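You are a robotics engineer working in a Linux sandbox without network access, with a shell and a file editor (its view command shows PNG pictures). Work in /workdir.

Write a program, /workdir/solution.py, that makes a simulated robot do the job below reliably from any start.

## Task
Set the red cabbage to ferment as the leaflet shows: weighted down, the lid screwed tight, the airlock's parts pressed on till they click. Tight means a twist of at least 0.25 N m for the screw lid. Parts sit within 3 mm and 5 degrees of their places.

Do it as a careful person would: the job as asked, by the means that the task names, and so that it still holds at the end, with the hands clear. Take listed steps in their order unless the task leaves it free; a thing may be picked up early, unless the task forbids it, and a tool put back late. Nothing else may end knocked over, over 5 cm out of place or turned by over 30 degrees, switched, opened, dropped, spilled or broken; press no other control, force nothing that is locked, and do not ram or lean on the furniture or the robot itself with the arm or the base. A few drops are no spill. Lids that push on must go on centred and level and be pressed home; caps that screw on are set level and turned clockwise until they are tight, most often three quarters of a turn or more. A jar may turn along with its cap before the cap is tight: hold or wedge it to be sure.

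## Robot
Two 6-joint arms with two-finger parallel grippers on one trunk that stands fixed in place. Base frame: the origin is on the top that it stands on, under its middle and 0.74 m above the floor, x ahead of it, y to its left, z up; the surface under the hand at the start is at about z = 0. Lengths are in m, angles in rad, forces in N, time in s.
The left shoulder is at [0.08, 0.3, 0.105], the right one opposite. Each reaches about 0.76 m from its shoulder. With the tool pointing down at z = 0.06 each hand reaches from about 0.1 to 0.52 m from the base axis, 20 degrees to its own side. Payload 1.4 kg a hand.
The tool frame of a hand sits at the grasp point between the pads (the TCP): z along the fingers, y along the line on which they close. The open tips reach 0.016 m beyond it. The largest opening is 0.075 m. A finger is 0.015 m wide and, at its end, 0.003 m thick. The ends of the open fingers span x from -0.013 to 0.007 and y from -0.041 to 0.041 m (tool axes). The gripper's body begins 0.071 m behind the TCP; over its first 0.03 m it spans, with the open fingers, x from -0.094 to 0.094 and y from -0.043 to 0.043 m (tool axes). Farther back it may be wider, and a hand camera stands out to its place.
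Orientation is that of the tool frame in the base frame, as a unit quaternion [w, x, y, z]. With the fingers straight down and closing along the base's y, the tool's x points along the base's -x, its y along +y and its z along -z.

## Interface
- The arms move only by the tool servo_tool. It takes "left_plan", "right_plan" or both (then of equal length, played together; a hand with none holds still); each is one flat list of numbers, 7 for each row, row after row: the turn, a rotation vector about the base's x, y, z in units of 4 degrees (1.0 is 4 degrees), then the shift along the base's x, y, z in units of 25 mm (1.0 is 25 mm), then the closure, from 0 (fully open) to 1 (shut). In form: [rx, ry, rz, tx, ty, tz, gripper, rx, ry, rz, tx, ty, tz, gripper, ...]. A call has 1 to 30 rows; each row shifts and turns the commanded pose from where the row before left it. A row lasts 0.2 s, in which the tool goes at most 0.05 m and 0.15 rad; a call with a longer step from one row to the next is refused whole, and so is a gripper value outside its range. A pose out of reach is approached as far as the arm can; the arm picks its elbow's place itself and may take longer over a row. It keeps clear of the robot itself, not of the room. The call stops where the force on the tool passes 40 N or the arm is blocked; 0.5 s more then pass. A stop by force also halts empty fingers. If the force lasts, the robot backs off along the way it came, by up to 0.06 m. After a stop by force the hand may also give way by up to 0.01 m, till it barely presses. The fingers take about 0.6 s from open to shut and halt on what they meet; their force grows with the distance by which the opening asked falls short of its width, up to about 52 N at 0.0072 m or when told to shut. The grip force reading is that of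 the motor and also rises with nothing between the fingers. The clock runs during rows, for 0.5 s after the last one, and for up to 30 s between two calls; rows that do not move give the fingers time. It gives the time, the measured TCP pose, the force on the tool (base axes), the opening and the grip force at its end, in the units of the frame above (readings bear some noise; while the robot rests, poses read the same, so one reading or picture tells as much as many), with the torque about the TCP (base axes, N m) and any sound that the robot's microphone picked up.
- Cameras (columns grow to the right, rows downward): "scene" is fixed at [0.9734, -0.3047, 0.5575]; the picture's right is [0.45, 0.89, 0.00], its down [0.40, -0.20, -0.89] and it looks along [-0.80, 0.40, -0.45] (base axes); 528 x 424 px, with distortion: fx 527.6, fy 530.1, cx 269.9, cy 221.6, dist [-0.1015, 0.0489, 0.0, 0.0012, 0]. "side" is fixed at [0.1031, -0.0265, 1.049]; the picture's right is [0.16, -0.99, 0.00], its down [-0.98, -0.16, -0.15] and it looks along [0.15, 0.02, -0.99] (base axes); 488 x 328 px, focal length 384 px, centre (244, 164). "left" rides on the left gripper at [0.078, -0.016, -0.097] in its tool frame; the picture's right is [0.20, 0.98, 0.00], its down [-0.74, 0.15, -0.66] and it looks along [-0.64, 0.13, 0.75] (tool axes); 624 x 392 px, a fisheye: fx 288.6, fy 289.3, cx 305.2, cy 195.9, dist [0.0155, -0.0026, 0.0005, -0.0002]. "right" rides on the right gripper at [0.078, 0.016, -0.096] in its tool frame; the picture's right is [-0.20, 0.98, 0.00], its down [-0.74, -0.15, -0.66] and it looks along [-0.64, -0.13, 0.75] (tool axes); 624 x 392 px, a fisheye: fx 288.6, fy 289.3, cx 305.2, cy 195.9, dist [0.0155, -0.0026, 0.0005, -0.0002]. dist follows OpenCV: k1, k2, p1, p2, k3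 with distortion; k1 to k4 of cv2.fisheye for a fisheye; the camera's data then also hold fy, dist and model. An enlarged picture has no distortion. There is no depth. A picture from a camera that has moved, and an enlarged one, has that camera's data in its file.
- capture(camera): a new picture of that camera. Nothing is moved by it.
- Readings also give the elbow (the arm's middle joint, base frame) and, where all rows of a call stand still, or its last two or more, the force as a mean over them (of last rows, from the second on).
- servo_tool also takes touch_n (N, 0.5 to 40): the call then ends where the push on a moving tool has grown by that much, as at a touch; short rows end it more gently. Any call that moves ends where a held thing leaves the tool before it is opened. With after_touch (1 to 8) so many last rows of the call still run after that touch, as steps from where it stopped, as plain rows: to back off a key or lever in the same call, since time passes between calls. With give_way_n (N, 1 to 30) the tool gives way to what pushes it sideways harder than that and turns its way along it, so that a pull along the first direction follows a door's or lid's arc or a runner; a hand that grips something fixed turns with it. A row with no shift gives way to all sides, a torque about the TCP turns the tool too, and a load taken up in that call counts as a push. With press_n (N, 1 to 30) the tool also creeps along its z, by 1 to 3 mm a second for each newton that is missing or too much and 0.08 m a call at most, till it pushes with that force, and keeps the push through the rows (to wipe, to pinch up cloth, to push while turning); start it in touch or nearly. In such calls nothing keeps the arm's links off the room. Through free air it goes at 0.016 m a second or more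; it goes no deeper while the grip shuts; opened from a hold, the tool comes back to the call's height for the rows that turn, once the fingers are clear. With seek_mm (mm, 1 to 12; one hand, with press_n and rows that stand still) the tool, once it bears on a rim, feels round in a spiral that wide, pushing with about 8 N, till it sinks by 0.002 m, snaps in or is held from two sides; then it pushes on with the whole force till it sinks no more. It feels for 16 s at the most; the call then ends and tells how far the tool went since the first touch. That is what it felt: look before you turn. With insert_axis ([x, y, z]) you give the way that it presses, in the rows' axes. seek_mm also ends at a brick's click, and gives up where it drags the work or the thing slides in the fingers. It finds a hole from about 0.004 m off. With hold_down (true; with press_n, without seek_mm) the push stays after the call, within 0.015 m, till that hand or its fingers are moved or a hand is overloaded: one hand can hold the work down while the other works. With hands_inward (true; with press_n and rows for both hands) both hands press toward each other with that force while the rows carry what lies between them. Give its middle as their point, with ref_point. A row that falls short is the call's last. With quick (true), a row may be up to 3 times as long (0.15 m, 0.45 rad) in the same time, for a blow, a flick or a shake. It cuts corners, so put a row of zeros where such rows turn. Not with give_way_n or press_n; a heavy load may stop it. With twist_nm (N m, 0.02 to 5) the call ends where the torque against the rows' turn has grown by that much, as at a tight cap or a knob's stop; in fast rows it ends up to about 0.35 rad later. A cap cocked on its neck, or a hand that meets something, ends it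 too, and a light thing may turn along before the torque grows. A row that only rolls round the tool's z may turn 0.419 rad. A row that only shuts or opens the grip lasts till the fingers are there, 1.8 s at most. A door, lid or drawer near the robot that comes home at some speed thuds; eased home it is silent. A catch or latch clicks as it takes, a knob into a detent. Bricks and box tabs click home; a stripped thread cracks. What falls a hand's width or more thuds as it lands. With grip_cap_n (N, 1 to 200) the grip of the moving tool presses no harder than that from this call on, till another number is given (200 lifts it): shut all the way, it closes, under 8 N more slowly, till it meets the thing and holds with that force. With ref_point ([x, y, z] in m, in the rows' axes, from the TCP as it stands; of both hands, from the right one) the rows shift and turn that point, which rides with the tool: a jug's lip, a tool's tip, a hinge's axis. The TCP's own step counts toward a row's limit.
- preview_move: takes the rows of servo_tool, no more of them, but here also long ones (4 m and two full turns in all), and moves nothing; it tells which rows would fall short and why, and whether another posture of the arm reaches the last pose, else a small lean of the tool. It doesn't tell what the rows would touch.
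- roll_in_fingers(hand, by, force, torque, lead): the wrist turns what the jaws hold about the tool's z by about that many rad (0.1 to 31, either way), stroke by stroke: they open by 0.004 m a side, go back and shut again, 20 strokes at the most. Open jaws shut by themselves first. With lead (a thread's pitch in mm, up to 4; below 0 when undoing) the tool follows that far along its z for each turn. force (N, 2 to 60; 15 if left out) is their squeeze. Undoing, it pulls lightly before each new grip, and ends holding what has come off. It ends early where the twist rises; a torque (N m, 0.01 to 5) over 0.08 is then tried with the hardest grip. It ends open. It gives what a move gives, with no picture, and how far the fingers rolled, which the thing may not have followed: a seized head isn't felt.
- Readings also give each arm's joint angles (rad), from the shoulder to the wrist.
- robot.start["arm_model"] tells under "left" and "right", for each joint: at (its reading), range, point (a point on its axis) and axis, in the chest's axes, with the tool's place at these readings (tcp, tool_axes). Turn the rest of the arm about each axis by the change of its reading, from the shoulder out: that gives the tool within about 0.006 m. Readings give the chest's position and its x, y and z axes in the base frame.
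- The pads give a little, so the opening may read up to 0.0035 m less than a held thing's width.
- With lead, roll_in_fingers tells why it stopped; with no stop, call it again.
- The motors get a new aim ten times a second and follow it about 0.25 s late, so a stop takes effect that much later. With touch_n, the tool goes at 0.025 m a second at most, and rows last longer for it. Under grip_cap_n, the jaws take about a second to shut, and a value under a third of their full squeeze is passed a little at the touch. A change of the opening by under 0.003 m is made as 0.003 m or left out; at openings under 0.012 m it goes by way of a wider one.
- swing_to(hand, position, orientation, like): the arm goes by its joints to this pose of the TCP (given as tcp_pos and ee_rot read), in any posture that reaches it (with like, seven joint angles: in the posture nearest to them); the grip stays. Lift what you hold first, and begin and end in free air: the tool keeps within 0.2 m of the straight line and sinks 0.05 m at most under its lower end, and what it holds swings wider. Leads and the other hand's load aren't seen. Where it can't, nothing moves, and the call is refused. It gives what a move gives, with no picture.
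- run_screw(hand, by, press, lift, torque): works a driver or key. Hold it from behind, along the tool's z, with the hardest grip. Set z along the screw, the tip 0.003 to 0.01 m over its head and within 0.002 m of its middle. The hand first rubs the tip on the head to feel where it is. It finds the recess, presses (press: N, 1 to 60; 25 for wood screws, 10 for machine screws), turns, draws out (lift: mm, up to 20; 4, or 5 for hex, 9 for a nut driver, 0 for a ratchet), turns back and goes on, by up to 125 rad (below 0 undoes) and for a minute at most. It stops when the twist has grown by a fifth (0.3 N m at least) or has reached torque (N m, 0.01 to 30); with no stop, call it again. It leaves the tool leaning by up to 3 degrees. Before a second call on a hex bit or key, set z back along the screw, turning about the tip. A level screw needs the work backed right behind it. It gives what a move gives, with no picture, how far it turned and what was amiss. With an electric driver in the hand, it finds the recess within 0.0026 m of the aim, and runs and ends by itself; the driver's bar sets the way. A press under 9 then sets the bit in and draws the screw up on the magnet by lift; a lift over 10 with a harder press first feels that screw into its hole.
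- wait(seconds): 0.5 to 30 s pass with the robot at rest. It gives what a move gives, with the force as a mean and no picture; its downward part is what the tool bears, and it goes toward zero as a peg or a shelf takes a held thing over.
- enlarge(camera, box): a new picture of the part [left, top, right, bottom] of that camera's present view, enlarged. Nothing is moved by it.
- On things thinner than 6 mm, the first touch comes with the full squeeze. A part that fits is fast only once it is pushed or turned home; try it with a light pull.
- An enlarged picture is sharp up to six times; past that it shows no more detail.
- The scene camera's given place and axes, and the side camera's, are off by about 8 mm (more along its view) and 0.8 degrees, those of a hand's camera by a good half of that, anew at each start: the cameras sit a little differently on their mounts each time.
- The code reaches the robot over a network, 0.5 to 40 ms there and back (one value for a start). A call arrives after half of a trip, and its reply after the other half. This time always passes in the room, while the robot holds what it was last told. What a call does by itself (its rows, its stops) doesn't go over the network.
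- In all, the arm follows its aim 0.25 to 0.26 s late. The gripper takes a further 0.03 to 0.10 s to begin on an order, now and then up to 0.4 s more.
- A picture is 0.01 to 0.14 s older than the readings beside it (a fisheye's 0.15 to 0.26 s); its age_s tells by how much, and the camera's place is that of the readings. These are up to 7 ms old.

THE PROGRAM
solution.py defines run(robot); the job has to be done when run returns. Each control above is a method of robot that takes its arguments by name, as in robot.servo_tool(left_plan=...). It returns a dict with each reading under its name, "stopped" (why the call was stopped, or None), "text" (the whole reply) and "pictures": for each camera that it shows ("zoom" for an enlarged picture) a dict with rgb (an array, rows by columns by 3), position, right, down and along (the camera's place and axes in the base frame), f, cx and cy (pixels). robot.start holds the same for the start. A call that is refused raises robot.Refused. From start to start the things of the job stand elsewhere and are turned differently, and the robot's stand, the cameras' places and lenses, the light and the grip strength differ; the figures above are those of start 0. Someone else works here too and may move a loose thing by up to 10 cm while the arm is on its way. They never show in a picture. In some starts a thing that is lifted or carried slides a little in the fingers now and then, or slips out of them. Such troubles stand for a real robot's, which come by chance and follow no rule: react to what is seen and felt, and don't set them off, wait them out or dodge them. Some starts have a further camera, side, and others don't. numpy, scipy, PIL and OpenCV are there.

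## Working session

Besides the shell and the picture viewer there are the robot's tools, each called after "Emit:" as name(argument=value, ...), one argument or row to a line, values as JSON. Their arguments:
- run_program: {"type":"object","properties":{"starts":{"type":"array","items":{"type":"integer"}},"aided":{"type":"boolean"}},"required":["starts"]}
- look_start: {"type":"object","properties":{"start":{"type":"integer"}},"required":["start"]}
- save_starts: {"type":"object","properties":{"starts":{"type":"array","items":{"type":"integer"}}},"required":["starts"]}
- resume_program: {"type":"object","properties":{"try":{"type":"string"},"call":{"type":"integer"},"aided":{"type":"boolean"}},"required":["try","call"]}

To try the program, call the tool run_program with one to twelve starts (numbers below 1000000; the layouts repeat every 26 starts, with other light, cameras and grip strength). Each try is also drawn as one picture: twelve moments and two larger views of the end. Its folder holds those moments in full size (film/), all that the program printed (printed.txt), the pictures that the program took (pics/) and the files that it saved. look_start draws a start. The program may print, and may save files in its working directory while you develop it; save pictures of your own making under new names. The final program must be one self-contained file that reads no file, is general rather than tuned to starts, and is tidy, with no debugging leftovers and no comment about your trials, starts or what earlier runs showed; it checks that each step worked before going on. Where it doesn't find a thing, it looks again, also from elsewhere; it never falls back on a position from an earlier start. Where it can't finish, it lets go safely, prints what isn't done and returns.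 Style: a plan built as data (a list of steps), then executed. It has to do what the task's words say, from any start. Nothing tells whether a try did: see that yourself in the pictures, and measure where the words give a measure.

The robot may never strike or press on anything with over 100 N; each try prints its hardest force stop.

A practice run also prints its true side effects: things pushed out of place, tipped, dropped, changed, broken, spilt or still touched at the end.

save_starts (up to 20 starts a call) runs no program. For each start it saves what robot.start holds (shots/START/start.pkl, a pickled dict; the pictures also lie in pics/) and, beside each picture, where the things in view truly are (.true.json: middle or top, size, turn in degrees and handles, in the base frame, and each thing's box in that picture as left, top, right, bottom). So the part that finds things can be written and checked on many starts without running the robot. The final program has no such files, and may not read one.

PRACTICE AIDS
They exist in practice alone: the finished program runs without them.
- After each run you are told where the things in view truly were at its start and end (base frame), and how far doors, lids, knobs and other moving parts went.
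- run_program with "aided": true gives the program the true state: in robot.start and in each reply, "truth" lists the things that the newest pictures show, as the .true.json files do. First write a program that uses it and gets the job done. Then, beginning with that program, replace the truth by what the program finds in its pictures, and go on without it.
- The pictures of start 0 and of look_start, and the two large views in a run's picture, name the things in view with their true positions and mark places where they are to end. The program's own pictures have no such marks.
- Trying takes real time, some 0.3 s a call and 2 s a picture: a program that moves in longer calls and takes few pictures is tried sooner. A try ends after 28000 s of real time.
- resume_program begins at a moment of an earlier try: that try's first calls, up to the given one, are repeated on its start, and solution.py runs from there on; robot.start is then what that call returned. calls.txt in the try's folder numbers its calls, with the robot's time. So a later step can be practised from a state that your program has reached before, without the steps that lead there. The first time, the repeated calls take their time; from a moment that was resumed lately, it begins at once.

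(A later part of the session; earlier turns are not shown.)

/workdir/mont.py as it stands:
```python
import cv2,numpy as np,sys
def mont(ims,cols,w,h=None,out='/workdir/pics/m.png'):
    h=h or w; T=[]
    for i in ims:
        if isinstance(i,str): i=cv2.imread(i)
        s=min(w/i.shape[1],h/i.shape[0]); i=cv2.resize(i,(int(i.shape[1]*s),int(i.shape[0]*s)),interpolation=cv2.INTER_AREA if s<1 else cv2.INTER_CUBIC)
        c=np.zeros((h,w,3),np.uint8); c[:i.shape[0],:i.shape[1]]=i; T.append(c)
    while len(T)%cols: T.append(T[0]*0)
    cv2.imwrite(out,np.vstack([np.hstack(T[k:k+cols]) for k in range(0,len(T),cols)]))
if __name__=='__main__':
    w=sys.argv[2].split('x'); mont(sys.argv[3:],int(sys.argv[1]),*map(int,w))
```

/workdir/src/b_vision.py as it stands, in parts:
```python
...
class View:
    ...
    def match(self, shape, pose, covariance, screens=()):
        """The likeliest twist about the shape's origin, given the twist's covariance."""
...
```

Emit:
run_program(
  starts=[0],
  aided=true,
)

```text
start 0: the program ran to its end; ended at 288 s after 218 calls; force stops 0; side effects: none; picture: runs/008_start0/film.png
truly, at the start (base frame, m): red cabbage jar middle [0.336, 0.066, 0.092], turned -90.0 degrees; press plate middle [0.411, 0.181, 0.034], turned -90.0 degrees; stoneware weight middle [0.428, 0.289, 0.02], turned -90.0 degrees; stoneware weight middle [0.343, 0.289, 0.02], turned -90.0 degrees; silicone gasket middle [0.261, 0.181, 0.017], turned -90.0 degrees; month ring middle [0.251, 0.291, 0.017], turned -90.0 degrees; airlock float middle [0.311, -0.234, 0.028], turned -90.0 degrees; screw lid middle [0.406, -0.188, 0.034], turned -90.0 degrees; rubber bung middle [0.232, -0.158, 0.039], turned -90.0 degrees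; airlock cup middle [0.232, -0.215, 0.056], turned -90.0 degrees; airlock cap middle [0.306, -0.153, 0.018], turned -90.0 degrees; blue t-shirt middle [0.299, -0.478, 0.044], its own corners (two of the hem, then the upper outer ends) [[0.308, -0.572, 0.003], [0.281, -0.468, 0.002], [0.428, -0.559, 0.012], [0.24, -0.547, 0.001]], the middle of its top edge [0.332, -0.368, 0.005], 12% lying open; airlock block middle [0.232, -0.188, 0.026], turned -90.0 degrees; beech work board middle [0.336, 0.034, 0.006], turned -90.0 degrees; folded blue t-shirt middle [0.617, -0.461, 0.009], turned -1.0 degrees; folded blue t-shirt middle [0.622, -0.478, 0.029], turned 1.0 degrees
truly, at the end (base frame, m): red cabbage jar middle [0.336, 0.066, 0.092], turned -89.0 degrees; press plate middle [0.335, 0.067, 0.146], turned -107.0 degrees; stoneware weight middle [0.335, 0.068, 0.151], turned -140.0 degrees; stoneware weight middle [0.335, 0.067, 0.136], turned -120.0 degrees; silicone gasket middle [0.336, 0.065, 0.17], turned -79.0 degrees; month ring middle [0.336, 0.067, 0.19], turned -157.0 degrees; airlock float middle [0.312, -0.234, 0.028], turned -90.0 degrees; screw lid middle [0.336, 0.066, 0.187], turned -52.0 degrees; rubber bung middle [0.232, -0.158, 0.039], turned -90.0 degrees; airlock cup middle [0.232, -0.215, 0.056], turned -90.0 degrees; airlock cap middle [0.306, -0.153, 0.018], turned -90.0 degrees; blue t-shirt middle [0.299, -0.478, 0.044], its own corners (two of the hem, then the upper outer ends) [[0.308, -0.572, 0.003], [0.281, -0.468, 0.002], [0.428, -0.559, 0.012], [0.24, -0.547, 0.001]], the middle of its top edge [0.332, -0.368, 0.005], 12% lying open; airlock block middle [0.233, -0.188, 0.026], turned -90.0 degrees; beech work board middle [0.336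, 0.034, 0.006], turned -90.0 degrees; folded blue t-shirt middle [0.622, -0.478, 0.029], turned 1.0 degrees; folded blue t-shirt middle [0.617, -0.461, 0.009], turned -1.0 degrees
.3  0.3] err[10.2  2.6  1.1] truetilt 0 yaw -157.0
    @214 l lid ok s0.69 x1 tw[-0.  -0.7  0.1][ 0.  -0.1 -0.1] at[347.2  68.7 166.6] lean[ 0.2 -0.1] err[11.3  2.7  1.5] truetilt 0 yaw -52.0
== release after #214 ring cpu 19
  #215 t281 l n2 d[0. 0. 0.] r[0. 0. 0.] -> [337.1  61.7 208.4] w61.2/0 F[ 1.9 -1.5  4.1] T[0.01, 0.12, 0.06]   
  #216 t283 l n6 d[ 0.  0. 30.] r[0. 0. 0.] -> [339.2  59.9 238.6] w61.2/0 F[-4.5  4.  -4.6] T[-0.04, -0.05, 0.04]   
    @217 l lid ok s0.69 x1 tw[-0.7 -0.2  0.3][-0.1 -0.  -0.1] at[347.2  68.6 166.6] lean[ 0.2 -0.1] err[11.2  2.5  1.5] truetilt 0 yaw -52.0
    @217 l ring ok s0.83 x0 tw[ 0.5  0.1 -0.7][0.5 0.2 0.4] at[347.1  69.2 186.5] lean[ 0.2 -0.6] err[11.1  2.2  1.3] truetilt 0 yaw -157.0
  #218 t288 l n23 d[-82.6 269.5 -24.9] r[ 1.2  4.7 39.1] -> [253.9 329.5 213.5] w61.2/0 F[ 2.4 -0.5  2.8] T[0.04, 0.06, 0.06]   
== carry_out after #218 bung cpu 19
== choose_grasp after #218 bung cpu 19
!! SETBACK in choose_grasp no hand reaches the bung
!! SETBACK in carry_out no hand reaches the bung
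Traceback (most recent call last):
  File "solution.py", line 1253, in run
    try: experiment(job, spy)
         ~~~~~~~~~~^^^^^^^^^^
  File "solution.py", line 1241, in experiment
    if not job.world.parts[step.part].fitted: job.carry_out(step)
                                              ~~~~~~~~~~~~~^^^^^^
  File "solution.py", line 1227, in g
    try: r = f(*a, **k)
             ~^^^^^^^^^
  File "solution.py", line 1145, in carry_out
    grasp = self.choose_grasp(part, base, step)
  File "solution.py", line 1227, in g
    try: r = f(*a, **k)
             ~^^^^^^^^^
  File "solution.py", line 1049, in choose_grasp
    raise Setback(f"no hand reaches the {part.name}")
<run_path>.Setback: no hand reaches the bung
Traceback (most recent call last):
  File "solution.py", line 1253, in run
    try: experiment(job, spy)
         ~~~~~~~~~~^^^^^^^^^^
  File "solution.py", line 1241, in experiment
    if not job.world.parts[step.part].fitted: job.carry_out(step)
                                              ~~~~~~~~~~~~~^^^^^^
  File "solution.py", line 1227, in g
    try: r = f(*a, **k)
             ~^^^^^^^^^
  File "solution.py", line 1145, in carry_out
    grasp = self.choose_grasp(part, base, step)
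  File "solution.py", line 1227, in g
    try: r = f(*a, **k)
             ~^^^^^^^^^
  File "solution.py", line 1049, in choose_grasp
    raise Setback(f"no hand reaches the {part.name}")
<run_path>.Setback: no hand reaches the bung
```

```bash
cd /workdir; ls runs/008_start0 | head -80 | tr '\n' ' '; sed -n 1,95p runs/008_start0/printed.txt | cut -c1-190 | sed 's/  */ /g'
```

```text
calls.pkl calls.txt film film.png first.pkl ov_003.jpg ov_004.jpg ov_005.jpg ov_006.jpg ov_007.jpg ov_008.jpg ov_009.jpg ov_010.jpg ov_011.jpg ov_014.jpg ov_015.jpg ov_016.jpg ov_019.jpg ov_022.jpg ov_023.jpg ov_026.jpg ov_034.jpg ov_043.jpg ov_050.jpg ov_056.jpg ov_059.jpg ov_063.jpg ov_069.jpg ov_079.jpg ov_084.jpg ov_090.jpg ov_093.jpg ov_097.jpg ov_103.jpg ov_111.jpg ov_114.jpg ov_118.jpg ov_121.jpg ov_125.jpg ov_131.jpg ov_137.jpg ov_141.jpg ov_148.jpg ov_151.jpg ov_155.jpg ov_160.jpg ov_171.jpg ov_178.jpg ov_184.jpg ov_187.jpg ov_191.jpg ov_196.jpg ov_202.jpg ov_209.jpg ov_214.jpg ov_217.jpg pic_003.pkl pic_004.pkl pic_005.pkl pic_006.pkl pic_007.pkl pic_008.pkl pic_009.pkl pic_010.pkl pic_011.pkl pic_014.pkl pic_015.pkl pic_016.pkl pic_019.pkl pic_022.pkl pic_023.pkl pic_026.pkl pic_034.pkl pic_043.pkl pic_050.pkl pic_056.pkl pic_059.pkl pic_063.pkl pic_069.pkl pic_079.pkl == carry_out after #0 plate cpu 0
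 #1 t1 l n1 d[0. 0. 0.] r[0. 0. 0.] -> [399.1 296.7 121. ] w75.1/0 F[ 0.4 -0.4 -0.2] T[-0.03, 0.01, -0.01] 
 #2 t6 l n26 d[-179.1 -36.7 89. ] r[ 12. -21.2 -47.2] -> [218. 260.3 208.9] w75.1/0 F[ 1.4 -1.2 3.1] T[0.0, 0.1, 0.03] 
 @3 fingers True [ 1. 0.3 -6.2]
 @4 l gasket ok s0.91 x4 tw[ 0.2 4.2 -6. ][-1.8 -0.1 2. ] at[269.8 180. 12. ] lean[0. 0.] err[ 8.8 -1. -0.2] truetilt 0 yaw -90.0
 @5 l ring ok s0.78 x1 tw[-0.8 0.5 -1.4][ 0.2 -0. -0. ] at[259.6 289.8 12.1] lean[0. 0.] err[ 8.6 -1.2 -0.2] truetilt 0 yaw -90.0
 @6 l cap ok s0.49 x0 tw[-1.9 1. 1.1][-0.1 -0.1 0.1] at[380.5 41.2 12. ] lean[0. 0.] err[ 74.5 194.2 -0.1] truetilt 0 yaw -90.0
 @7 l bung ok s0.46 x11 tw[-15.2 1.7 3.1][-0.2 -0.9 -0.2] at[332.8 112.8 26. ] lean[0. 0.] err[100.8 270.8 -0. ] truetilt 0 yaw -90.0
 @8 l plate ok s0.92 x0 tw[-0.9 0.2 -0.1][-0.2 -0. 0. ] at[422.1 186.9 12. ] lean[0. 0.] err[11.1 5.9 -0.6] truetilt 0 yaw -90.0
 @9 l weight 1 ok s0.92 x0 tw[ 0.1 -0.7 -1.1][ 0.1 0. -0.1] at[351.8 293.1 12. ] lean[0. 0.] err[ 8.8 4.1 -0.7] truetilt 0 yaw -90.0
 @10 l weight 2 ok s0.92 x0 tw[-0.2 -0.3 -0.5][-0. 0.1 0. ] at[437. 295.1 12. ] lean[0. 0.] err[ 9. 6.1 -0.7] truetilt 0 yaw -90.0
 @11 l cup ok s0.43 x7 tw[-2.2 -0.1 8.9][ 0.4 -0.1 -0.2] at[395.5 56.5 18.8] lean[0. 0.] err[163.5 271.5 -0.7] truetilt 0 yaw -90.0
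 #12 t11 r n1 d[0. 0. 0.] r[0. 0. 0.] -> [ 399.1 -296.9 130.8] w75.1/0 F[ 0.8 -0.1 0.9] T[0.04, -0.01, 0.01] 
 #13 t17 r n26 d[-179.1 36.9 79.2] r[-12. -21.3 47.4] -> [ 217.8 -259.4 209.6] w75.1/0 F[ 2.4 -0.4 2.1] T[0.07, 0.08, -0.03] 
 @14 fingers True [0.3 1.1 0.2]
 @15 r float ok s0.93 x1 tw[ 0.2 0.1 -5.3][ 0.6 0. -1.8] at[ 319.3 -239.2 12. ] lean[0. 0.] err[ 8.3 -5.2 -0.5] truetilt 0 yaw -90.0
 @16 r lid ok s0.77 x1 tw[-0.5 -0.3 -1.2][ 0.1 -0.1 -0.6] at[ 414.7 -192.9 12. ] lean[0. 0.] err[ 8.7 -4.9 -0.1] truetilt 0 yaw -90.0
 #17 t19 l n1 d[0. 0. 0.] r[0. 0. 0.] -> [218.1 260.3 208.6] w75.1/0 F[ 0.6 -0.9 1.8] T[0.0, 0.01, 0.04] 
 #18 t24 l n20 d[-3.5 61.6 -2.7] r[ 23.4 -4. -42.1] -> [216.6 319.5 207.1] w75.1/0 F[ 0.1 -1.2 2.8] T[-0.07, 0.03, 0.03] 
 @19 fingers True [ 1. 0.4 -6.2]
 @19 l plate ok s0.84 x0 tw[0.5 1.6 0.4][-0.2 0. 0. ] at[422.3 186.7 12.1] lean[0. 0.] err[11.3 5.7 -0.6] truetilt 0 yaw -90.0
 @19 l weight 1 ok s0.83 x1 tw[-0.4 0.4 0.2][ 0.2 -0. -0.1] at[351.6 293.2 12.1] lean[0. 0.] err[ 8.6 4.2 -0.6] truetilt 0 yaw -90.0
 @19 l weight 2 ok s0.82 x0 tw[ 0.2 0.1 -0. ][ 0.1 -0. 0.1] at[436.8 295.3 12. ] lean[0. 0.] err[ 8.8 6.3 -0.7] truetilt 0 yaw -90.0
 @19 l gasket ok s0.94 x1 tw[0.1 0.4 0.5][ 0.2 -0.1 -0. ] at[271.6 183.3 12. ] lean[0. 0.] err[10.6 2.3 -0.2] truetilt 0 yaw -90.0
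 @19 l ring ok s0.77 x0 tw[ 0.1 -0.1 -0.4][-0. -0. 0.] at[259. 292.9 12.1] lean[0. 0.] err[ 8. 1.9 -0.2] truetilt 0 yaw -90.0
 @19 l bung ok s0.67 x0 tw[ 0.2 -0.1 0.1][-0.1 -0. -0.2] at[333. 112.7 25.9] lean[0. 0.] err[101. 270.7 -0.1] truetilt 0 yaw -90.0
 #20 t25 l n1 d[0. 0. 0.] r[0. 0. 0.] -> [216.6 319.5 207. ] w75.1/0 F[ 0.3 -0.6 2.1] T[-0.08, 0.03, 0.01] 
 #21 t28 l n15 d[ 38.3 -189. 30.6] r[ -7.9 4.8 -19.5] -> [253.9 135.2 237.4] w75.1/0 F[ 0.2 0.2 -1.5] T[0.13, -0.01, -0.04] 
 @22 fingers True [ 1. 0.4 -6.1]
 @22 l gasket ok s0.94 x23 tw[-3.5 7.6 8.9][-0.6 0.4 -0.1] at[269.9 183.9 12. ] lean[0. 0.] err[ 8.9 2.9 -0.2] truetilt 0 yaw -90.0
 @22 l bung ok s0.47 x1 tw[ 0.1 1.1 -1.3][ 0.3 -0.1 0.1] at[331.2 112.9 25.9] lean[0. 0.] err[ 99.2 270.9 -0.1] truetilt 0 yaw -90.0
 @22 l cup ok s0.56 x2 tw[ 0.5 0.9 -1.6][ 0.3 -0.1 -0.2] at[393.7 56.1 18.7] lean[0. 0.] err[161.7 271.1 -0.8] truetilt 0 yaw -90.0
 @22 l cap ok s0.61 x1 tw[-0.1 0.8 -0.5][-0.1 0. 0.1] at[381.8 44.7 12. ] lean[0. 0.] err[ 75.8 197.7 -0.1] truetilt 0 yaw -90.0
 @23 l jar ok s0.60 x5 tw[ 2.1 -0.1 3. ][-0.6 0.1 -0.1] at[346.7 70.8 11.8] lean[0. 0.] err[10.7 4.8 -0.2] truetilt 0 yaw -90.0
== choose_grasp after #23 plate cpu 7
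 grasp left tilt 20 spin -17
== take after #23 plate cpu 7
 #24 t31 l n1 d[0. 0. 0.] r[0. 0. 0.] -> [254. 134. 237.5] w31.9/0 F[-1.3 2. -3.7] T[0.06, 0.02, -0.04] 
 #25 t37 l n27 d[ 160.8 42.7 -132.2] r[-24.9 9. 88.9] -> [415.1 176.8 106.4] w31.9/0 F[0.9 0.2 2.3] T[0.07, 0.05, 0.0] 
 @26 l plate ok s0.90 x8 tw[ 3.5 -8.7 -1.6][0.6 0.1 0.2] at[418.8 188.9 12. ] lean[0. 0.] err[ 7.8 7.9 -0.6] truetilt 0 yaw -90.0
 #27 t38 l n3 d[ -4.2 3. -25. ] r[-0.3 1.3 -0.2] -> [409.2 179.3 81.6] w31.9/0 F[-3.4 0.3 0.4] T[0.1, 0.04, 0.0] 
 #28 t39 l n2 d[ 1.6 0.7 -3.3] r[0. 0. 0.] -> [411.5 179.7 78.8] w31.9/0 F[-0.7 -0.6 1.4] T[0.05, 0.04, 0.03] 
 #29 t40 l n2 d[-0.7 0.2 -0.5] r[0. 0. 0.] -> [411.6 179.7 78.7] w31.9/0 F[-1.8 -0.9 2.7] T[0.06, 0.05, 0.04] 
 #30 t41 l n2 d[-0.8 0.2 -0.4] r[0. 0. 0.] -> [410.4 179.9 76.8] w31.9/0 F[ 2.3 -1.1 1.5] T[0.06, 0.0, 0.02] 
 #31 t42 l n2 d[0.4 0.1 1.5] r[0. 0. 0.] -> [410.9 180.2 77. ] w31.9/0 F[-4.6 0.9 -1.3] T[0.03, -0.02, 0.03] 
 #32 t43 l n2 d[-0.1 -0.2 1.3] r[0. 0. 0.] -> [411.9 179.8 78.7] w31.9/0 F[-1.7 0.6 -2.6] T[0.02, -0.07, 0.05] 
 #33 t44 l n2 d[-1.2 0.1 -0.4] r[0. 0. 0.] -> [411.8 179.9 78.8] w31.9/0 F[ 4.9 -2.4 0.2] T[0.04, -0.03, 0.0] 
 @34 l plate ok s0.91 x0 tw[-0.2 0.2 -0.1][-0.1 -0. -0. ] at[418.7 188.9 12. ] lean[0. 0.] err[ 7.7 7.9 -0.6] truetilt 0 yaw -90.0
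 #35 t45 l n3 d[ -1.2 -0.7 -22.8] r[ 0.3 0. -0.5] -> [407.7 180. 57.3] w31.9/0 F[-0.1 -0.4 2. ] T[0.04, 0.04, 0.03] 
 #36 t46 l n3 d[ 3.2 -0.2 -4.5] r[0. 0. 0.] -> [410.2 179.9 51.7] w31.9/0 F[-4.6 1.8 0.4] T[0.01, 0.04, 0.07] 
 #37 t47 l n2 d[ 0.7 -0.2 1.1] r[0. 0. 0.] -> [412.7 179. 53.4] w31.9/0 F[-5.4 1.3 -1.2] T[-0.01, 0.07, 0.04] 
 #38 t48 l n2 d[-1.9 0.7 -0.6] r[0. 0. 0.] -> [410.5 179.1 51.7] w31.9/0 F[ 3.3 -1.8 1.2] T[0.0, 0.02, 0.05] 
 #39 t49 l n2 d[0.4 0.6 1.1] r[0. 0. 0.] -> [411. 180.1 52.1] w31.9/0 F[ 1.8 -1.1 -1.8] T[0.01, -0.01, 0.06] 
 #40 t51 l n2 d[0. 0. 0.] r[0. 0. 0.] -> [410.5 180.1 51.8] w8.7/32 F[-0.8 -0.3 -0.6] T[0.06, -0.02, 0.04] {'grip_cap_n': 30} 
 #41 t52 l n3 d[ 0. 0. 15.] r[0. 0. 0.] -> [412.7 179. 66.6] w8.7/32 F[-0.1 0.1 -3.5] T[-0.02, -0.07, 0.08] 
== bring after #41 plate cpu 7
 #42 t56 l n17 d[ -78.1 -115.9 167.9] r[ 0.3 0.4 -21.5] -> [334.4 63.5 236.5] w8.7/32 F[-4.4 3.6 -5.5] T[-0.05, -0.07, 0.03] 
 @43 l plate ok s0.90 x0 tw[ 0. 0.2 -0. ][ 0. -0.1 -0.3] at[346.8 71.7 195.8] lean[0.1 0.5] err[10.8 4.9 -0.8] truetilt 0 yaw -112.0
 @43 l jar ok s0.66 x1 tw[-0.8 -0.6 -0.3][ 0.3 -0.1 -0.3] at[346.6 70.7 11.9] lean[0. 0.] err[10.6 4.7 -0.1] truetilt 0 yaw -90.0
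 #44 t58 l n5 d[ -0.2 -1.1 -15.2] r[0. 0. 0.] -> [332.3 64.2 219.6] w8.7/32 F[ 5.4 -4.1 4.8] T[0.06, 0.04, 0.05] 
 #45 t59 l n2 d[ 2.7 -1.6 1.4] r[0. 0. 0.] -> [336. 61.4 222.8] w8.7/32 F[-4.5 3.7 -5.2] T[-0.03, -0.01, 0.06] 
 #46 t60 l n2 d[-1.5 1.5 -1.7] r[0. 0. 0.] -> [333.5 63.2 219.5] w8.7/32 F[ 4.5 -4.5 4.7] T[0.02, 0.03, 0.04] 
 #47 t61 l n2 d[ 1.5 -0.6 1.5] r[0. 0. 0.] -> [335.3 62.1 222.6] w8.7/31 F[-4.8 3.7 -5.2] T[0.04, -0.01, 0.04] 
 #48 t62 l n2 d[-0.7 0.7 -1.5] r[0. 0. 0.] -> [334.5 63.3 220. ] w8.7/31 F[ 3.2 -3. 3.7] T[0.03, 0.07, 0.09] 
 #49 t63 l n2 d[ 0.4 -0.6 1. ] r[0. 0. 0.] -> [334.3 62.9 220. ] w8.7/32 F[-0.6 1.2 -2.4] T[0.03, 0.04, 0.05] 
 @50 l plate ok s0.88 x0 tw[-0.1 -0. 0. ][ 0. -0.1 -0.1] at[346.1 71.3 179.6] lean[0.4 0.1] err[10.3 4.3 -0. ] truetilt 1 yaw -112.0
 @50 l jar ok s0.65 x1 tw[-0.8 0.1 -0.4][ 0.1 -0. -0.1] at[346.5 70.5 11.9] lean[0. 0.] err[10.5 4.5 -0.1] truetilt 0 yaw -90.0
 #51 t64 l n2 d[ 0.2 -0.9 -4.6] r[0. 0. 0.] -> [335.3 61.9 216.5] w8.7/31 F[ 3.3 -2.9 3.5] T[0.05, 0.04, 0.05] 
 #52 t65 l n2 d[-0.7 0.4 -1.3] r[0. 0. 0.] -> [335.1 62.4 213.8] w8.7/32 F[ 5.4 -5. 5.4] T[0.08, 0.04, 0.04] 
 #53 t66 l n2 d[-0.4 -0.2 1.4] r[0. 0. 0.] -> [334.2 61.8 214.8] w8.7/32 F[-0.3 -0.3 -3.5] T[0.0, 0.0, 0.06] 
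== lay after #53 plate cpu 8
 #54 t69 l n14 d[ 0. 0. -49.4] r[0. 0. 0.] -> [333.7 62.5 166.5] w8.7/32 F[ 3. -3.2 1.9] T[0.04, 0.02, 0.07] 
 #55 t70 l n2 d[ 0. 0. -1.1] r[0. 0. 0.] -> [333.9 61.5 165.5] w8.7/32 F[ 3.7 -2.7 2.9] T[0.05, 0.04, 0.04] 
 @56 l plate ok s0.91 x0 tw[-0. 0. 0.][-0.1 -0. -0.1] at[345.8 70.6 125.2] lean[0.4 0.2] err[10. 3.7 0.6] truetilt 1 yaw -112.0
 @56 l jar ok s0.53 x9 tw[-1.1 1.4 0.3][-1. -0.1 -0. ] at[346.2 70.4 11.9] lean[0. 0.] err[10.2 4.4 -0.1] truetilt 0 yaw -90.0
== release after #56 plate cpu 8
 #57 t72 l n2 d[0. 0. 0.] r[0. 0. 0.] -> [333.9 61.9 165.4] w14.8/0 F[ 3.8 -3.5 2.2] T[0.03, 0.05, 0.04] 
 #58 t73 l n6 d[ 0. 0. 30.] r[0. 0. 0.] -> [335.9 59.8 196.5] w14.8/0 F[-5. 4.4 -3.8] T[-0.05, -0.06, 0.05] 
 @59 l jar ok s0.52 x3 tw[-0.2 -1.2 -0.3][ 0.1 0. -0. ] at[346.2 70.4 11.9] lean[0. 0.] err[10.2 4.4 -0.1] truetilt 0 yaw -90.0
 @59 l plate ok s0.88 x0 tw[ 0.5 -1.5 0.5][ 0. -0. -0.] at[346.1 70.9 123.6] lean[ 0. -0.] err[10.1 3.9 -1.1] truetilt 0 yaw -112.0
 #60 t78 l n19 d[-79.5 267.8 18. ] r[ 0.4 -1.6 39.1] -> [257.2 329.7 214.4] w14.8/0 F[ 1.9 -0.7 -0.1] T[0.03, -0.11, 0.06] 
== carry_out after #60 weight 1 cpu 8
== choose_grasp after #60 weight 1 cpu 8
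 grasp left tilt 15 spin -1
== take after #60 weight 1 cpu 9
 #61 t80 l n1 d[0. 0. 0.] r[0. 0. 0.] -> [256.9 328.2 214.6] w73.4/0 F[0.3 1.8 2.2] T[0.0, -0.02, -0.03] 
 #62 t83 l n16 d[ 89.8 -40.7 -145.2] r[-0.4 6.3 -0.9] -> [344.4 287.8 69.5] w73.4/0 F[0.6 0.5 2.2] T[-0.03, 0.08, -0.06] 
 @63 l weight 1 ok s0.89 x3 tw[ 3.8 -2.3 -2.3][0.3 0.1 0.3] at[347.1 296.3 12. ] lean[0. 0.] err[ 4.1 7.3 -0.7] truetilt 0 yaw -90.0
 #64 t84 l n2 d[ -1.2 2.7 -17.8] r[ 0.4 -0.2 0.1] -> [340.8 288.9 51.5] w73.4/0 F[-0.1 -0.2 2.4] T[-0.07, 0.08, -0.05] 
 #65 t85 l n2 d[ 2.4 2. -2.9] r[0. 0. 0.] -> [345.2 290.4 48.9] w73.4/0 F[-2.1 -1. 1.4] T[-0.04, 0.05, 0.02] 
 #66 t86 l n2 d[-2. 0.3 -0.3] r[0. 0. 0.] -> [343.7 291.1 47.9] w73.4/0 F[ 3.7 -1.2 0.7] T[-0.08, 0.05, 0.02] 
 #67 t87 l n2 d[-0.5 -0.3 0.7] r[0. 0. 0.] -> [343.8 291.3 48.2] w73.4/0 F[ 4.3 -1. -1.1] T[-0.02, 0.05, 0.01] 
 #68 t88 l n2 d[-0.6 -0.5 0.4] r[0. 0. 0.] -> [343.2 291.1 48.8] w73.4/0 F[ 5.5 -0.1 0. ] T[-0.04, -0.02, 0.04] 
 @69 l weight 1 ok s0.90 x2 tw[0.7 0.2 0.1][0.1 0.1 0.2] at[347. 296.5 12. ] lean[0. 0.] err[ 4. 7.5 -0.7] truetilt 0 yaw -90.0
 #70 t89 l n2 d[ 0. -0. -12.5] r[ 0.1 -0.1 -0.4] -> [341.5 290.8 38.3] w73.4/0 F[-0.1 -0.1 2.1] T[-0.05, 0.04, 0.01] 
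```

View /workdir/runs/008_start0/film.png

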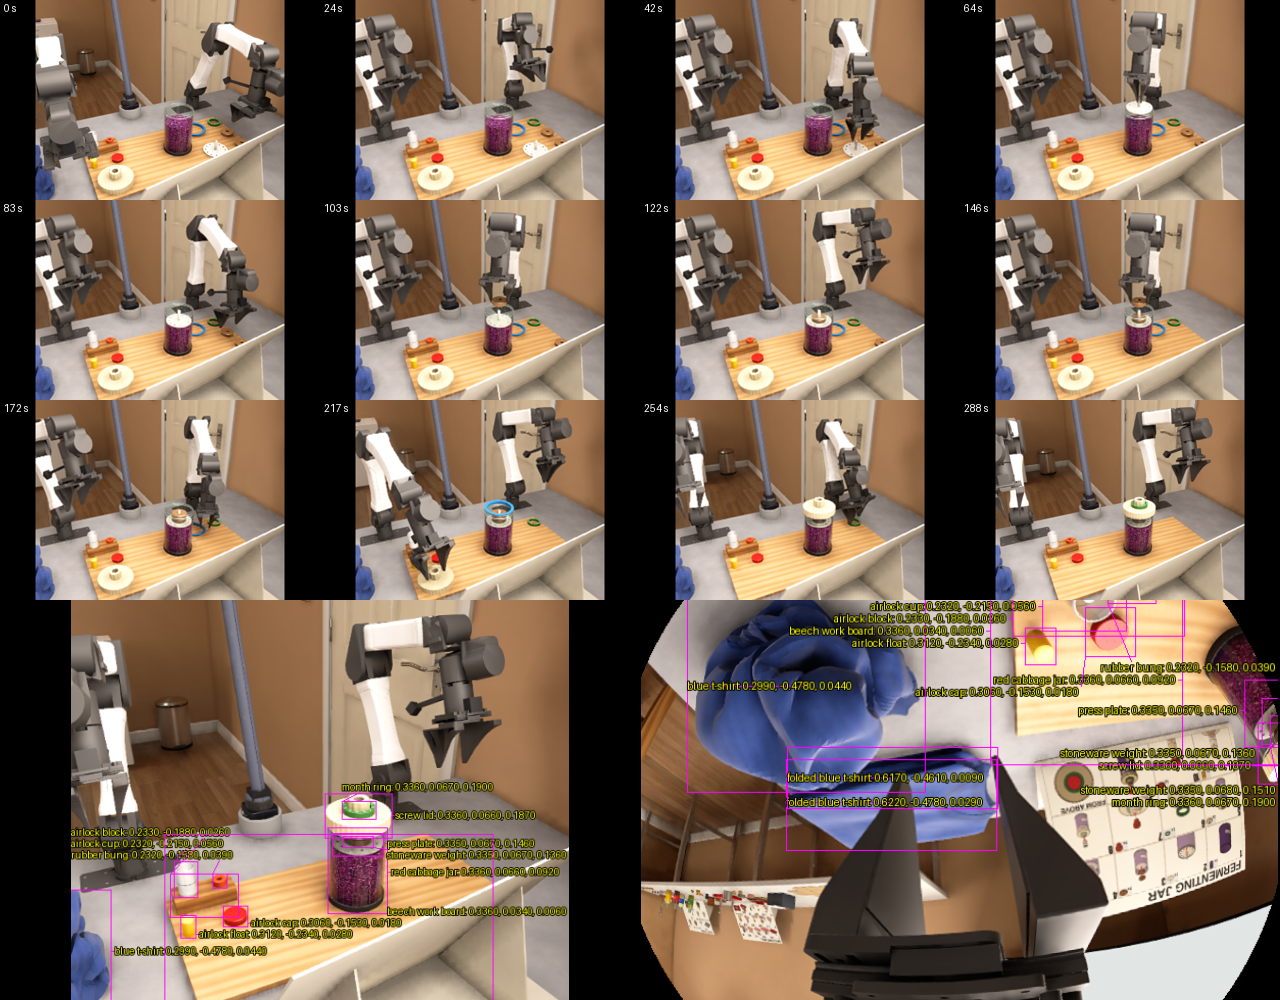

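```bash
cd /workdir && cat > lg.sh <<'EOF'
#!/bin/bash
# lg.sh run from to [grep]
awk -v a=$2 -v b=$3 '{ if (match($0,/[#@][0-9]+/)) n=substr($0,RSTART+1,RLENGTH-1)+0; if (n>=a && n<=b) print }' /workdir/runs/$1/printed.txt | grep -E "${4:-.}" | sed 's/  */ /g; s/\[ /[/g; s/ \]/]/g; s/truetilt/tt/' | cut -c1-${W:-260}
EOF
chmod +x lg.sh; ./lg.sh 008_start0 76 214 '@|grip_cap' ; cd runs/008_start0; python3 ../../mont.py 5 390 ov_003.jpg ov_006.jpg ov_007.jpg ov_043.jpg ov_056.jpg ov_084.jpg ov_090.jpg ov_131.jpg ov_141.jpg ov_148.jpg ov_160.jpg ov_178.jpg ov_184.jpg ov_209.jpg ov_217.jpg
```

```text
 #76 t96 l n2 d[0. 0. 0.] r[0. 0. 0.] -> [343.7 291.9 32.7] w51.0/30 F[0.7 -0.6 0.5] T[-0.08, 0.03, 0.03] {'grip_cap_n': 30} 
 @79 l weight 1 ok s0.89 x0 tw[0.2 0.4 -0.2][0. 0.2 0.3] at[343.5 73.2 189.9] lean[0.2 -0.7] err[11.5 4.1 -0.8] tt 1 yaw -128.0
 @79 l plate ok s0.88 x0 tw[0.8 0.3 0.6][-0.2 -0. -0.] at[346.9 71. 123.6] lean[-0. 0.] err[10.9 4. -1.1] tt 0 yaw -112.0
 @84 l weight 1 ok s0.88 x0 tw[0. -0.2 0.2][0. -0. -0.] at[347.1 71.5 175.3] lean[-0.1 -0.2] err[11.1 4.5 -0.4] tt 0 yaw -124.0
 @84 l plate ok s0.89 x1 tw[0.2 0.1 -0.6][-0.1 -0. -0.] at[346.7 71.2 123.6] lean[-0. 0.1] err[10.7 4.3 -1.] tt 0 yaw -112.0
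 @90 l weight 1 ok s0.75 x0 tw[-0. -0.1 0.1][-0. -0.1 -0.1] at[347.2 71.7 134.1] lean[0.1 -0.2] err[11.2 4.6 -0.6] tt 0 yaw -124.0
 @90 l plate ok s0.89 x2 tw[0.6 -0.2 -0.8][0.1 -0.1 -0.1] at[346.5 71.6 123.7] lean[0. 0.] err[11.5 4.6 -1.] tt 0 yaw -112.0
 @93 l plate ok s0.91 x4 tw[-0.4 -1. -0.6][0.2 0. -0.] at[346.3 71.7 123.7] lean[0. 0.] err[11.3 4.7 -1.] tt 0 yaw -112.0
 @93 l weight 1 ok s0.81 x0 tw[-0.1 0.6 0.6][0.3 -0. -0.1] at[346.9 71.2 128.6] lean[0.3 -0.1] err[10.9 4.2 -1.1] tt 0 yaw -124.0
 @97 l weight 2 ok s0.90 x3 tw[2. -2.6 -1.1][0.2 0.2 0.3] at[432.7 296.8 11.9] lean[0. 0.] err[4.7 7.8 -0.8] tt 0 yaw -90.0
 @103 l weight 2 ok s0.92 x9 tw[1.5 0.3 -0.3][0.1 0.1 0.2] at[432.5 297.3 11.9] lean[0. 0.] err[4.5 8.3 -0.8] tt 0 yaw -90.0
 #108 t139 l n2 d[0. 0. 0.] r[0. 0. 0.] -> [429. 291.4 32.8] w51.0/30 F[-1.7 0. 0.] T[-0.02, 0.02, -0.06] {'grip_cap_n': 30} 
 @111 l weight 2 ok s0.91 x0 tw[0.2 0.2 0.6][0.1 0.2 0.3] at[344.8 71.5 189.4] lean[0.2 -0.3] err[11.8 4.5 -0.3] tt 0 yaw -128.0
 @111 l plate ok s0.89 x0 tw[0.5 0.6 -0.2][-0.1 0. 0.] at[346.7 71.9 124.] lean[-0. 0.] err[11.7 4.9 -0.7] tt 0 yaw -112.0
 @114 l weight 2 ok s0.88 x0 tw[0. -0. 0.1][0. -0. -0.] at[346.6 71.8 175.4] lean[0.2 -0.3] err[11.6 4.8 -0.3] tt 0 yaw -128.0
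 @114 l plate ok s0.91 x0 tw[0.1 0.1 -0.2][-0. -0. -0.] at[346.7 72. 124.] lean[-0. 0.1] err[11.7 5. -0.7] tt 0 yaw -112.0
 @118 l weight 2 ok s0.83 x0 tw[0. -0. -0.][0. -0. -0.1] at[346.8 72.1 143.5] lean[0.1 -0.] err[10.8 4.1 -1.2] tt 0 yaw -128.0
 @118 l plate ok s0.87 x2 tw[-0.5 -0.7 0.1][0.1 -0.1 -0.1] at[346.4 71.9 123.9] lean[-0. 0.1] err[11.4 3.9 -0.8] tt 0 yaw -112.0
 @121 l plate ok s0.87 x0 tw[0. 0.2 -0.5][0.1 -0. -0.] at[346.4 71.9 123.9] lean[-0. 0.1] err[11.4 4. -0.7] tt 0 yaw -112.0
 @121 l weight 2 ok s0.89 x0 tw[0.5 0.8 0.1][0.1 -0. -0.1] at[347.1 72.2 144.] lean[0.1 0.] err[11.1 4.2 0.3] tt 0 yaw -128.0
 @125 l gasket ok s0.89 x0 tw[-0.3 -0.6 -1.][0.1 0. 0.] at[268.3 184.4 12.2] lean[0. 0.] err[7.3 3.4 0.] tt 0 yaw -90.0
 @131 l gasket ok s0.91 x1 tw[-0.2 -0.4 -0.3][-0. 0. 0.] at[268.1 184.4 12.2] lean[0. 0.] err[7.1 3.4 0.] tt 0 yaw -90.0
 #134 t176 l n2 d[0. 0. 0.] r[0. 0. 0.] -> [285. 219.7 32.2] w9.0/25 F[2.9 -2.1 1.5] T[0.05, 0.06, -0.01] {'grip_cap_n': 15} 
 @137 l gasket ok s0.91 x3 tw[0.2 0.6 3.7][-3.4 1.4 -0.1] at[350.2 71.3 193.6] lean[-3.5 0.1] err[10.9 5.3 -0.6] tt 3 yaw -83.0
 @137 l jar ok s0.60 x2 tw[-0.1 -0.1 0.6][-0.3 -0.3 -0.3] at[346.5 71.9 12.] lean[0. 0.] err[10.5 5.9 -0.] tt 0 yaw -90.0
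 @141 l gasket ok s0.91 x0 tw[0.1 0. 0.][-0. 0. 0.] at[346.4 72.3 180.5] lean[-0.3 -0.8] err[9.4 4.2 -0.7] tt 1 yaw -83.0
 @141 l jar ok s0.59 x20 tw[-1.9 -0.8 -0.7][0.2 -0.1 0.1] at[346. 70.6 12.] lean[0. 0.] err[10. 4.6 -0.] tt 0 yaw -90.0
 @148 l gasket ok s0.93 x2 tw[-0.3 0.9 -0.4][1. -0.4 -1.] at[343.9 71.7 169.3] lean[1.4 1.] err[10. 4.7 -1.9] tt 2 yaw -82.0
 @148 l jar ok s0.63 x2 tw[0. -0.8 0.1][0.1 0.1 0.1] at[345.8 70.5 11.9] lean[0. 0.] err[9.8 4.5 -0.1] tt 0 yaw -90.0
 @151 l jar ok s0.62 x0 tw[0.3 -0. -0.1][0. 0. 0.] at[345.8 70.5 11.9] lean[0. 0.] err[9.8 4.5 -0.1] tt 0 yaw -90.0
 @151 l gasket ok s0.92 x7 tw[0.7 1.1 -3.5][3.5 1. 0.8] at[344.1 71.8 167.4] lean[3.2 -1.9] err[10.4 4.7 -0.8] tt 4 yaw -82.0
 @155 r lid ok s0.74 x1 tw[3.4 -2.2 -2.3][-0. -0.4 0.6] at[413.4 -192.1 12.] lean[0. 0.] err[7.4 -4.1 -0.1] tt 0 yaw -90.0
 @160 r lid ok s0.73 x11 tw[1.9 -0. 0.][-0.1 0.5 -0.1] at[413.1 -191.8 12.] lean[0. 0.] err[7.1 -3.8 -0.1] tt 0 yaw -90.0
 #168 t218 r n2 d[0. 0. 0.] r[0. 0. 0.] -> [404.7 -189.3 52.9] w36.5/41 F[3.9 2.1 -0.2] T[-0.06, 0.0, -0.03] {'grip_cap_n': 45} 
 @171 r lid ok s0.75 x0 tw[-0.6 0. -0.5][-0.2 0. 0.] at[344.8 71.5 199.6] lean[0.3 -0.8] err[7.9 -0.8 3.5] tt 0 yaw -54.0
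 @171 r jar ok s0.67 x4 tw[-1.2 -2.3 -5.9][-0.1 0.4 0.3] at[344.5 68.3 11.8] lean[0. 0.] err[8.5 2.3 -0.2] tt 0 yaw -90.0
 @178 r lid ok s0.77 x0 tw[0. 0. -0.][-0.1 0. 0.] at[344.6 69.1 186.3] lean[0. -0.6] err[10.6 1.9 4.2] tt 0 yaw -54.0
 @178 r jar ok s0.67 x1 tw[-0.5 -0.1 0.1][-0.2 0. 0.2] at[344.6 68.1 11.8] lean[0. 0.] err[8.6 2.1 -0.2] tt 0 yaw -90.0
 @184 r lid ok s0.73 x7 tw[0.1 0.1 -1.2][1.6 -0.3 0.2] at[347. 69.5 166.3] lean[-0. -0.6] err[9.9 3.2 1.2] tt 0 yaw -53.0
 @184 r jar ok s0.74 x4 tw[0.8 1.2 -0.2][-0.3 0.1 0.4] at[344.5 67.9 11.9] lean[0. 0.] err[7.5 1.9 -0.1] tt 0 yaw -89.0
 @187 r jar ok s0.69 x1 tw[0.4 0.6 -0.7][0. 0. 0.2] at[344.6 67.9 11.9] lean[0. 0.] err[7.6 1.9 -0.1] tt 0 yaw -89.0
 @187 r lid ok s0.73 x13 tw[0.6 10.2 -0.5][-0.1 0. 0.2] at[346.3 68.9 167.6] lean[0. -0.2] err[9.3 2.8 2.5] tt 0 yaw -54.0
 @191 l ring ok s0.86 x1 tw[1.7 0.8 -0.3][-0.2 0. 0.] at[256. 294.5 12.1] lean[0. 0.] err[5. 3.5 -0.1] tt 0 yaw -90.0
 @196 l ring ok s0.80 x1 tw[-0.1 0.4 -0.7][-0.2 0. 0.] at[255.8 294.3 12.2] lean[0. 0.] err[4.8 3.3 -0.1] tt 0 yaw -90.0
 #199 t261 l n2 d[0. 0. 0.] r[0. 0. 0.] -> [251.4 291.7 33.7] w55.1/13 F[0. -1.4 7.4] T[-0.01, 0.15, -0.01] {'grip_cap_n': 15} 
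 @202 l ring ok s0.82 x0 tw[0.3 0.1 -0.4][0.5 -0.2 -0.2] at[343.1 70.8 235.] lean[0.9 -1.1] err[10.1 1.7 -0.3] tt 1 yaw -156.0
 @202 l lid ok s0.70 x5 tw[-0.8 -2.1 2.][0.1 -0.1 -0.3] at[346.8 67.9 166.8] lean[0.1 -0.1] err[10.9 1.8 1.7] tt 0 yaw -52.0
 @209 l ring ok s0.83 x0 tw[0.1 0. 0.1][-0. -0. 0.] at[346.2 69.7 219.1] lean[0.1 0.] err[11.2 3.7 1.8] tt 0 yaw -157.0
 @209 l lid ok s0.65 x8 tw[1.7 0.1 -0.][0.1 -0.1 -0.2] at[347.3 68.7 166.8] lean[0.2 -0.1] err[11.3 2.6 1.7] tt 0 yaw -52.0
 @214 l ring ok s0.77 x0 tw[-0.2 -0.2 0.2][-0.6 0. 0.1] at[347.2 69.6 186.4] lean[-0.3 0.3] err[10.2 2.6 1.1] tt 0 yaw -157.0
 @214 l lid ok s0.69 x1 tw[-0. -0.7 0.1][0. -0.1 -0.1] at[347.2 68.7 166.6] lean[0.2 -0.1] err[11.3 2.7 1.5] tt 0 yaw -52.0
```

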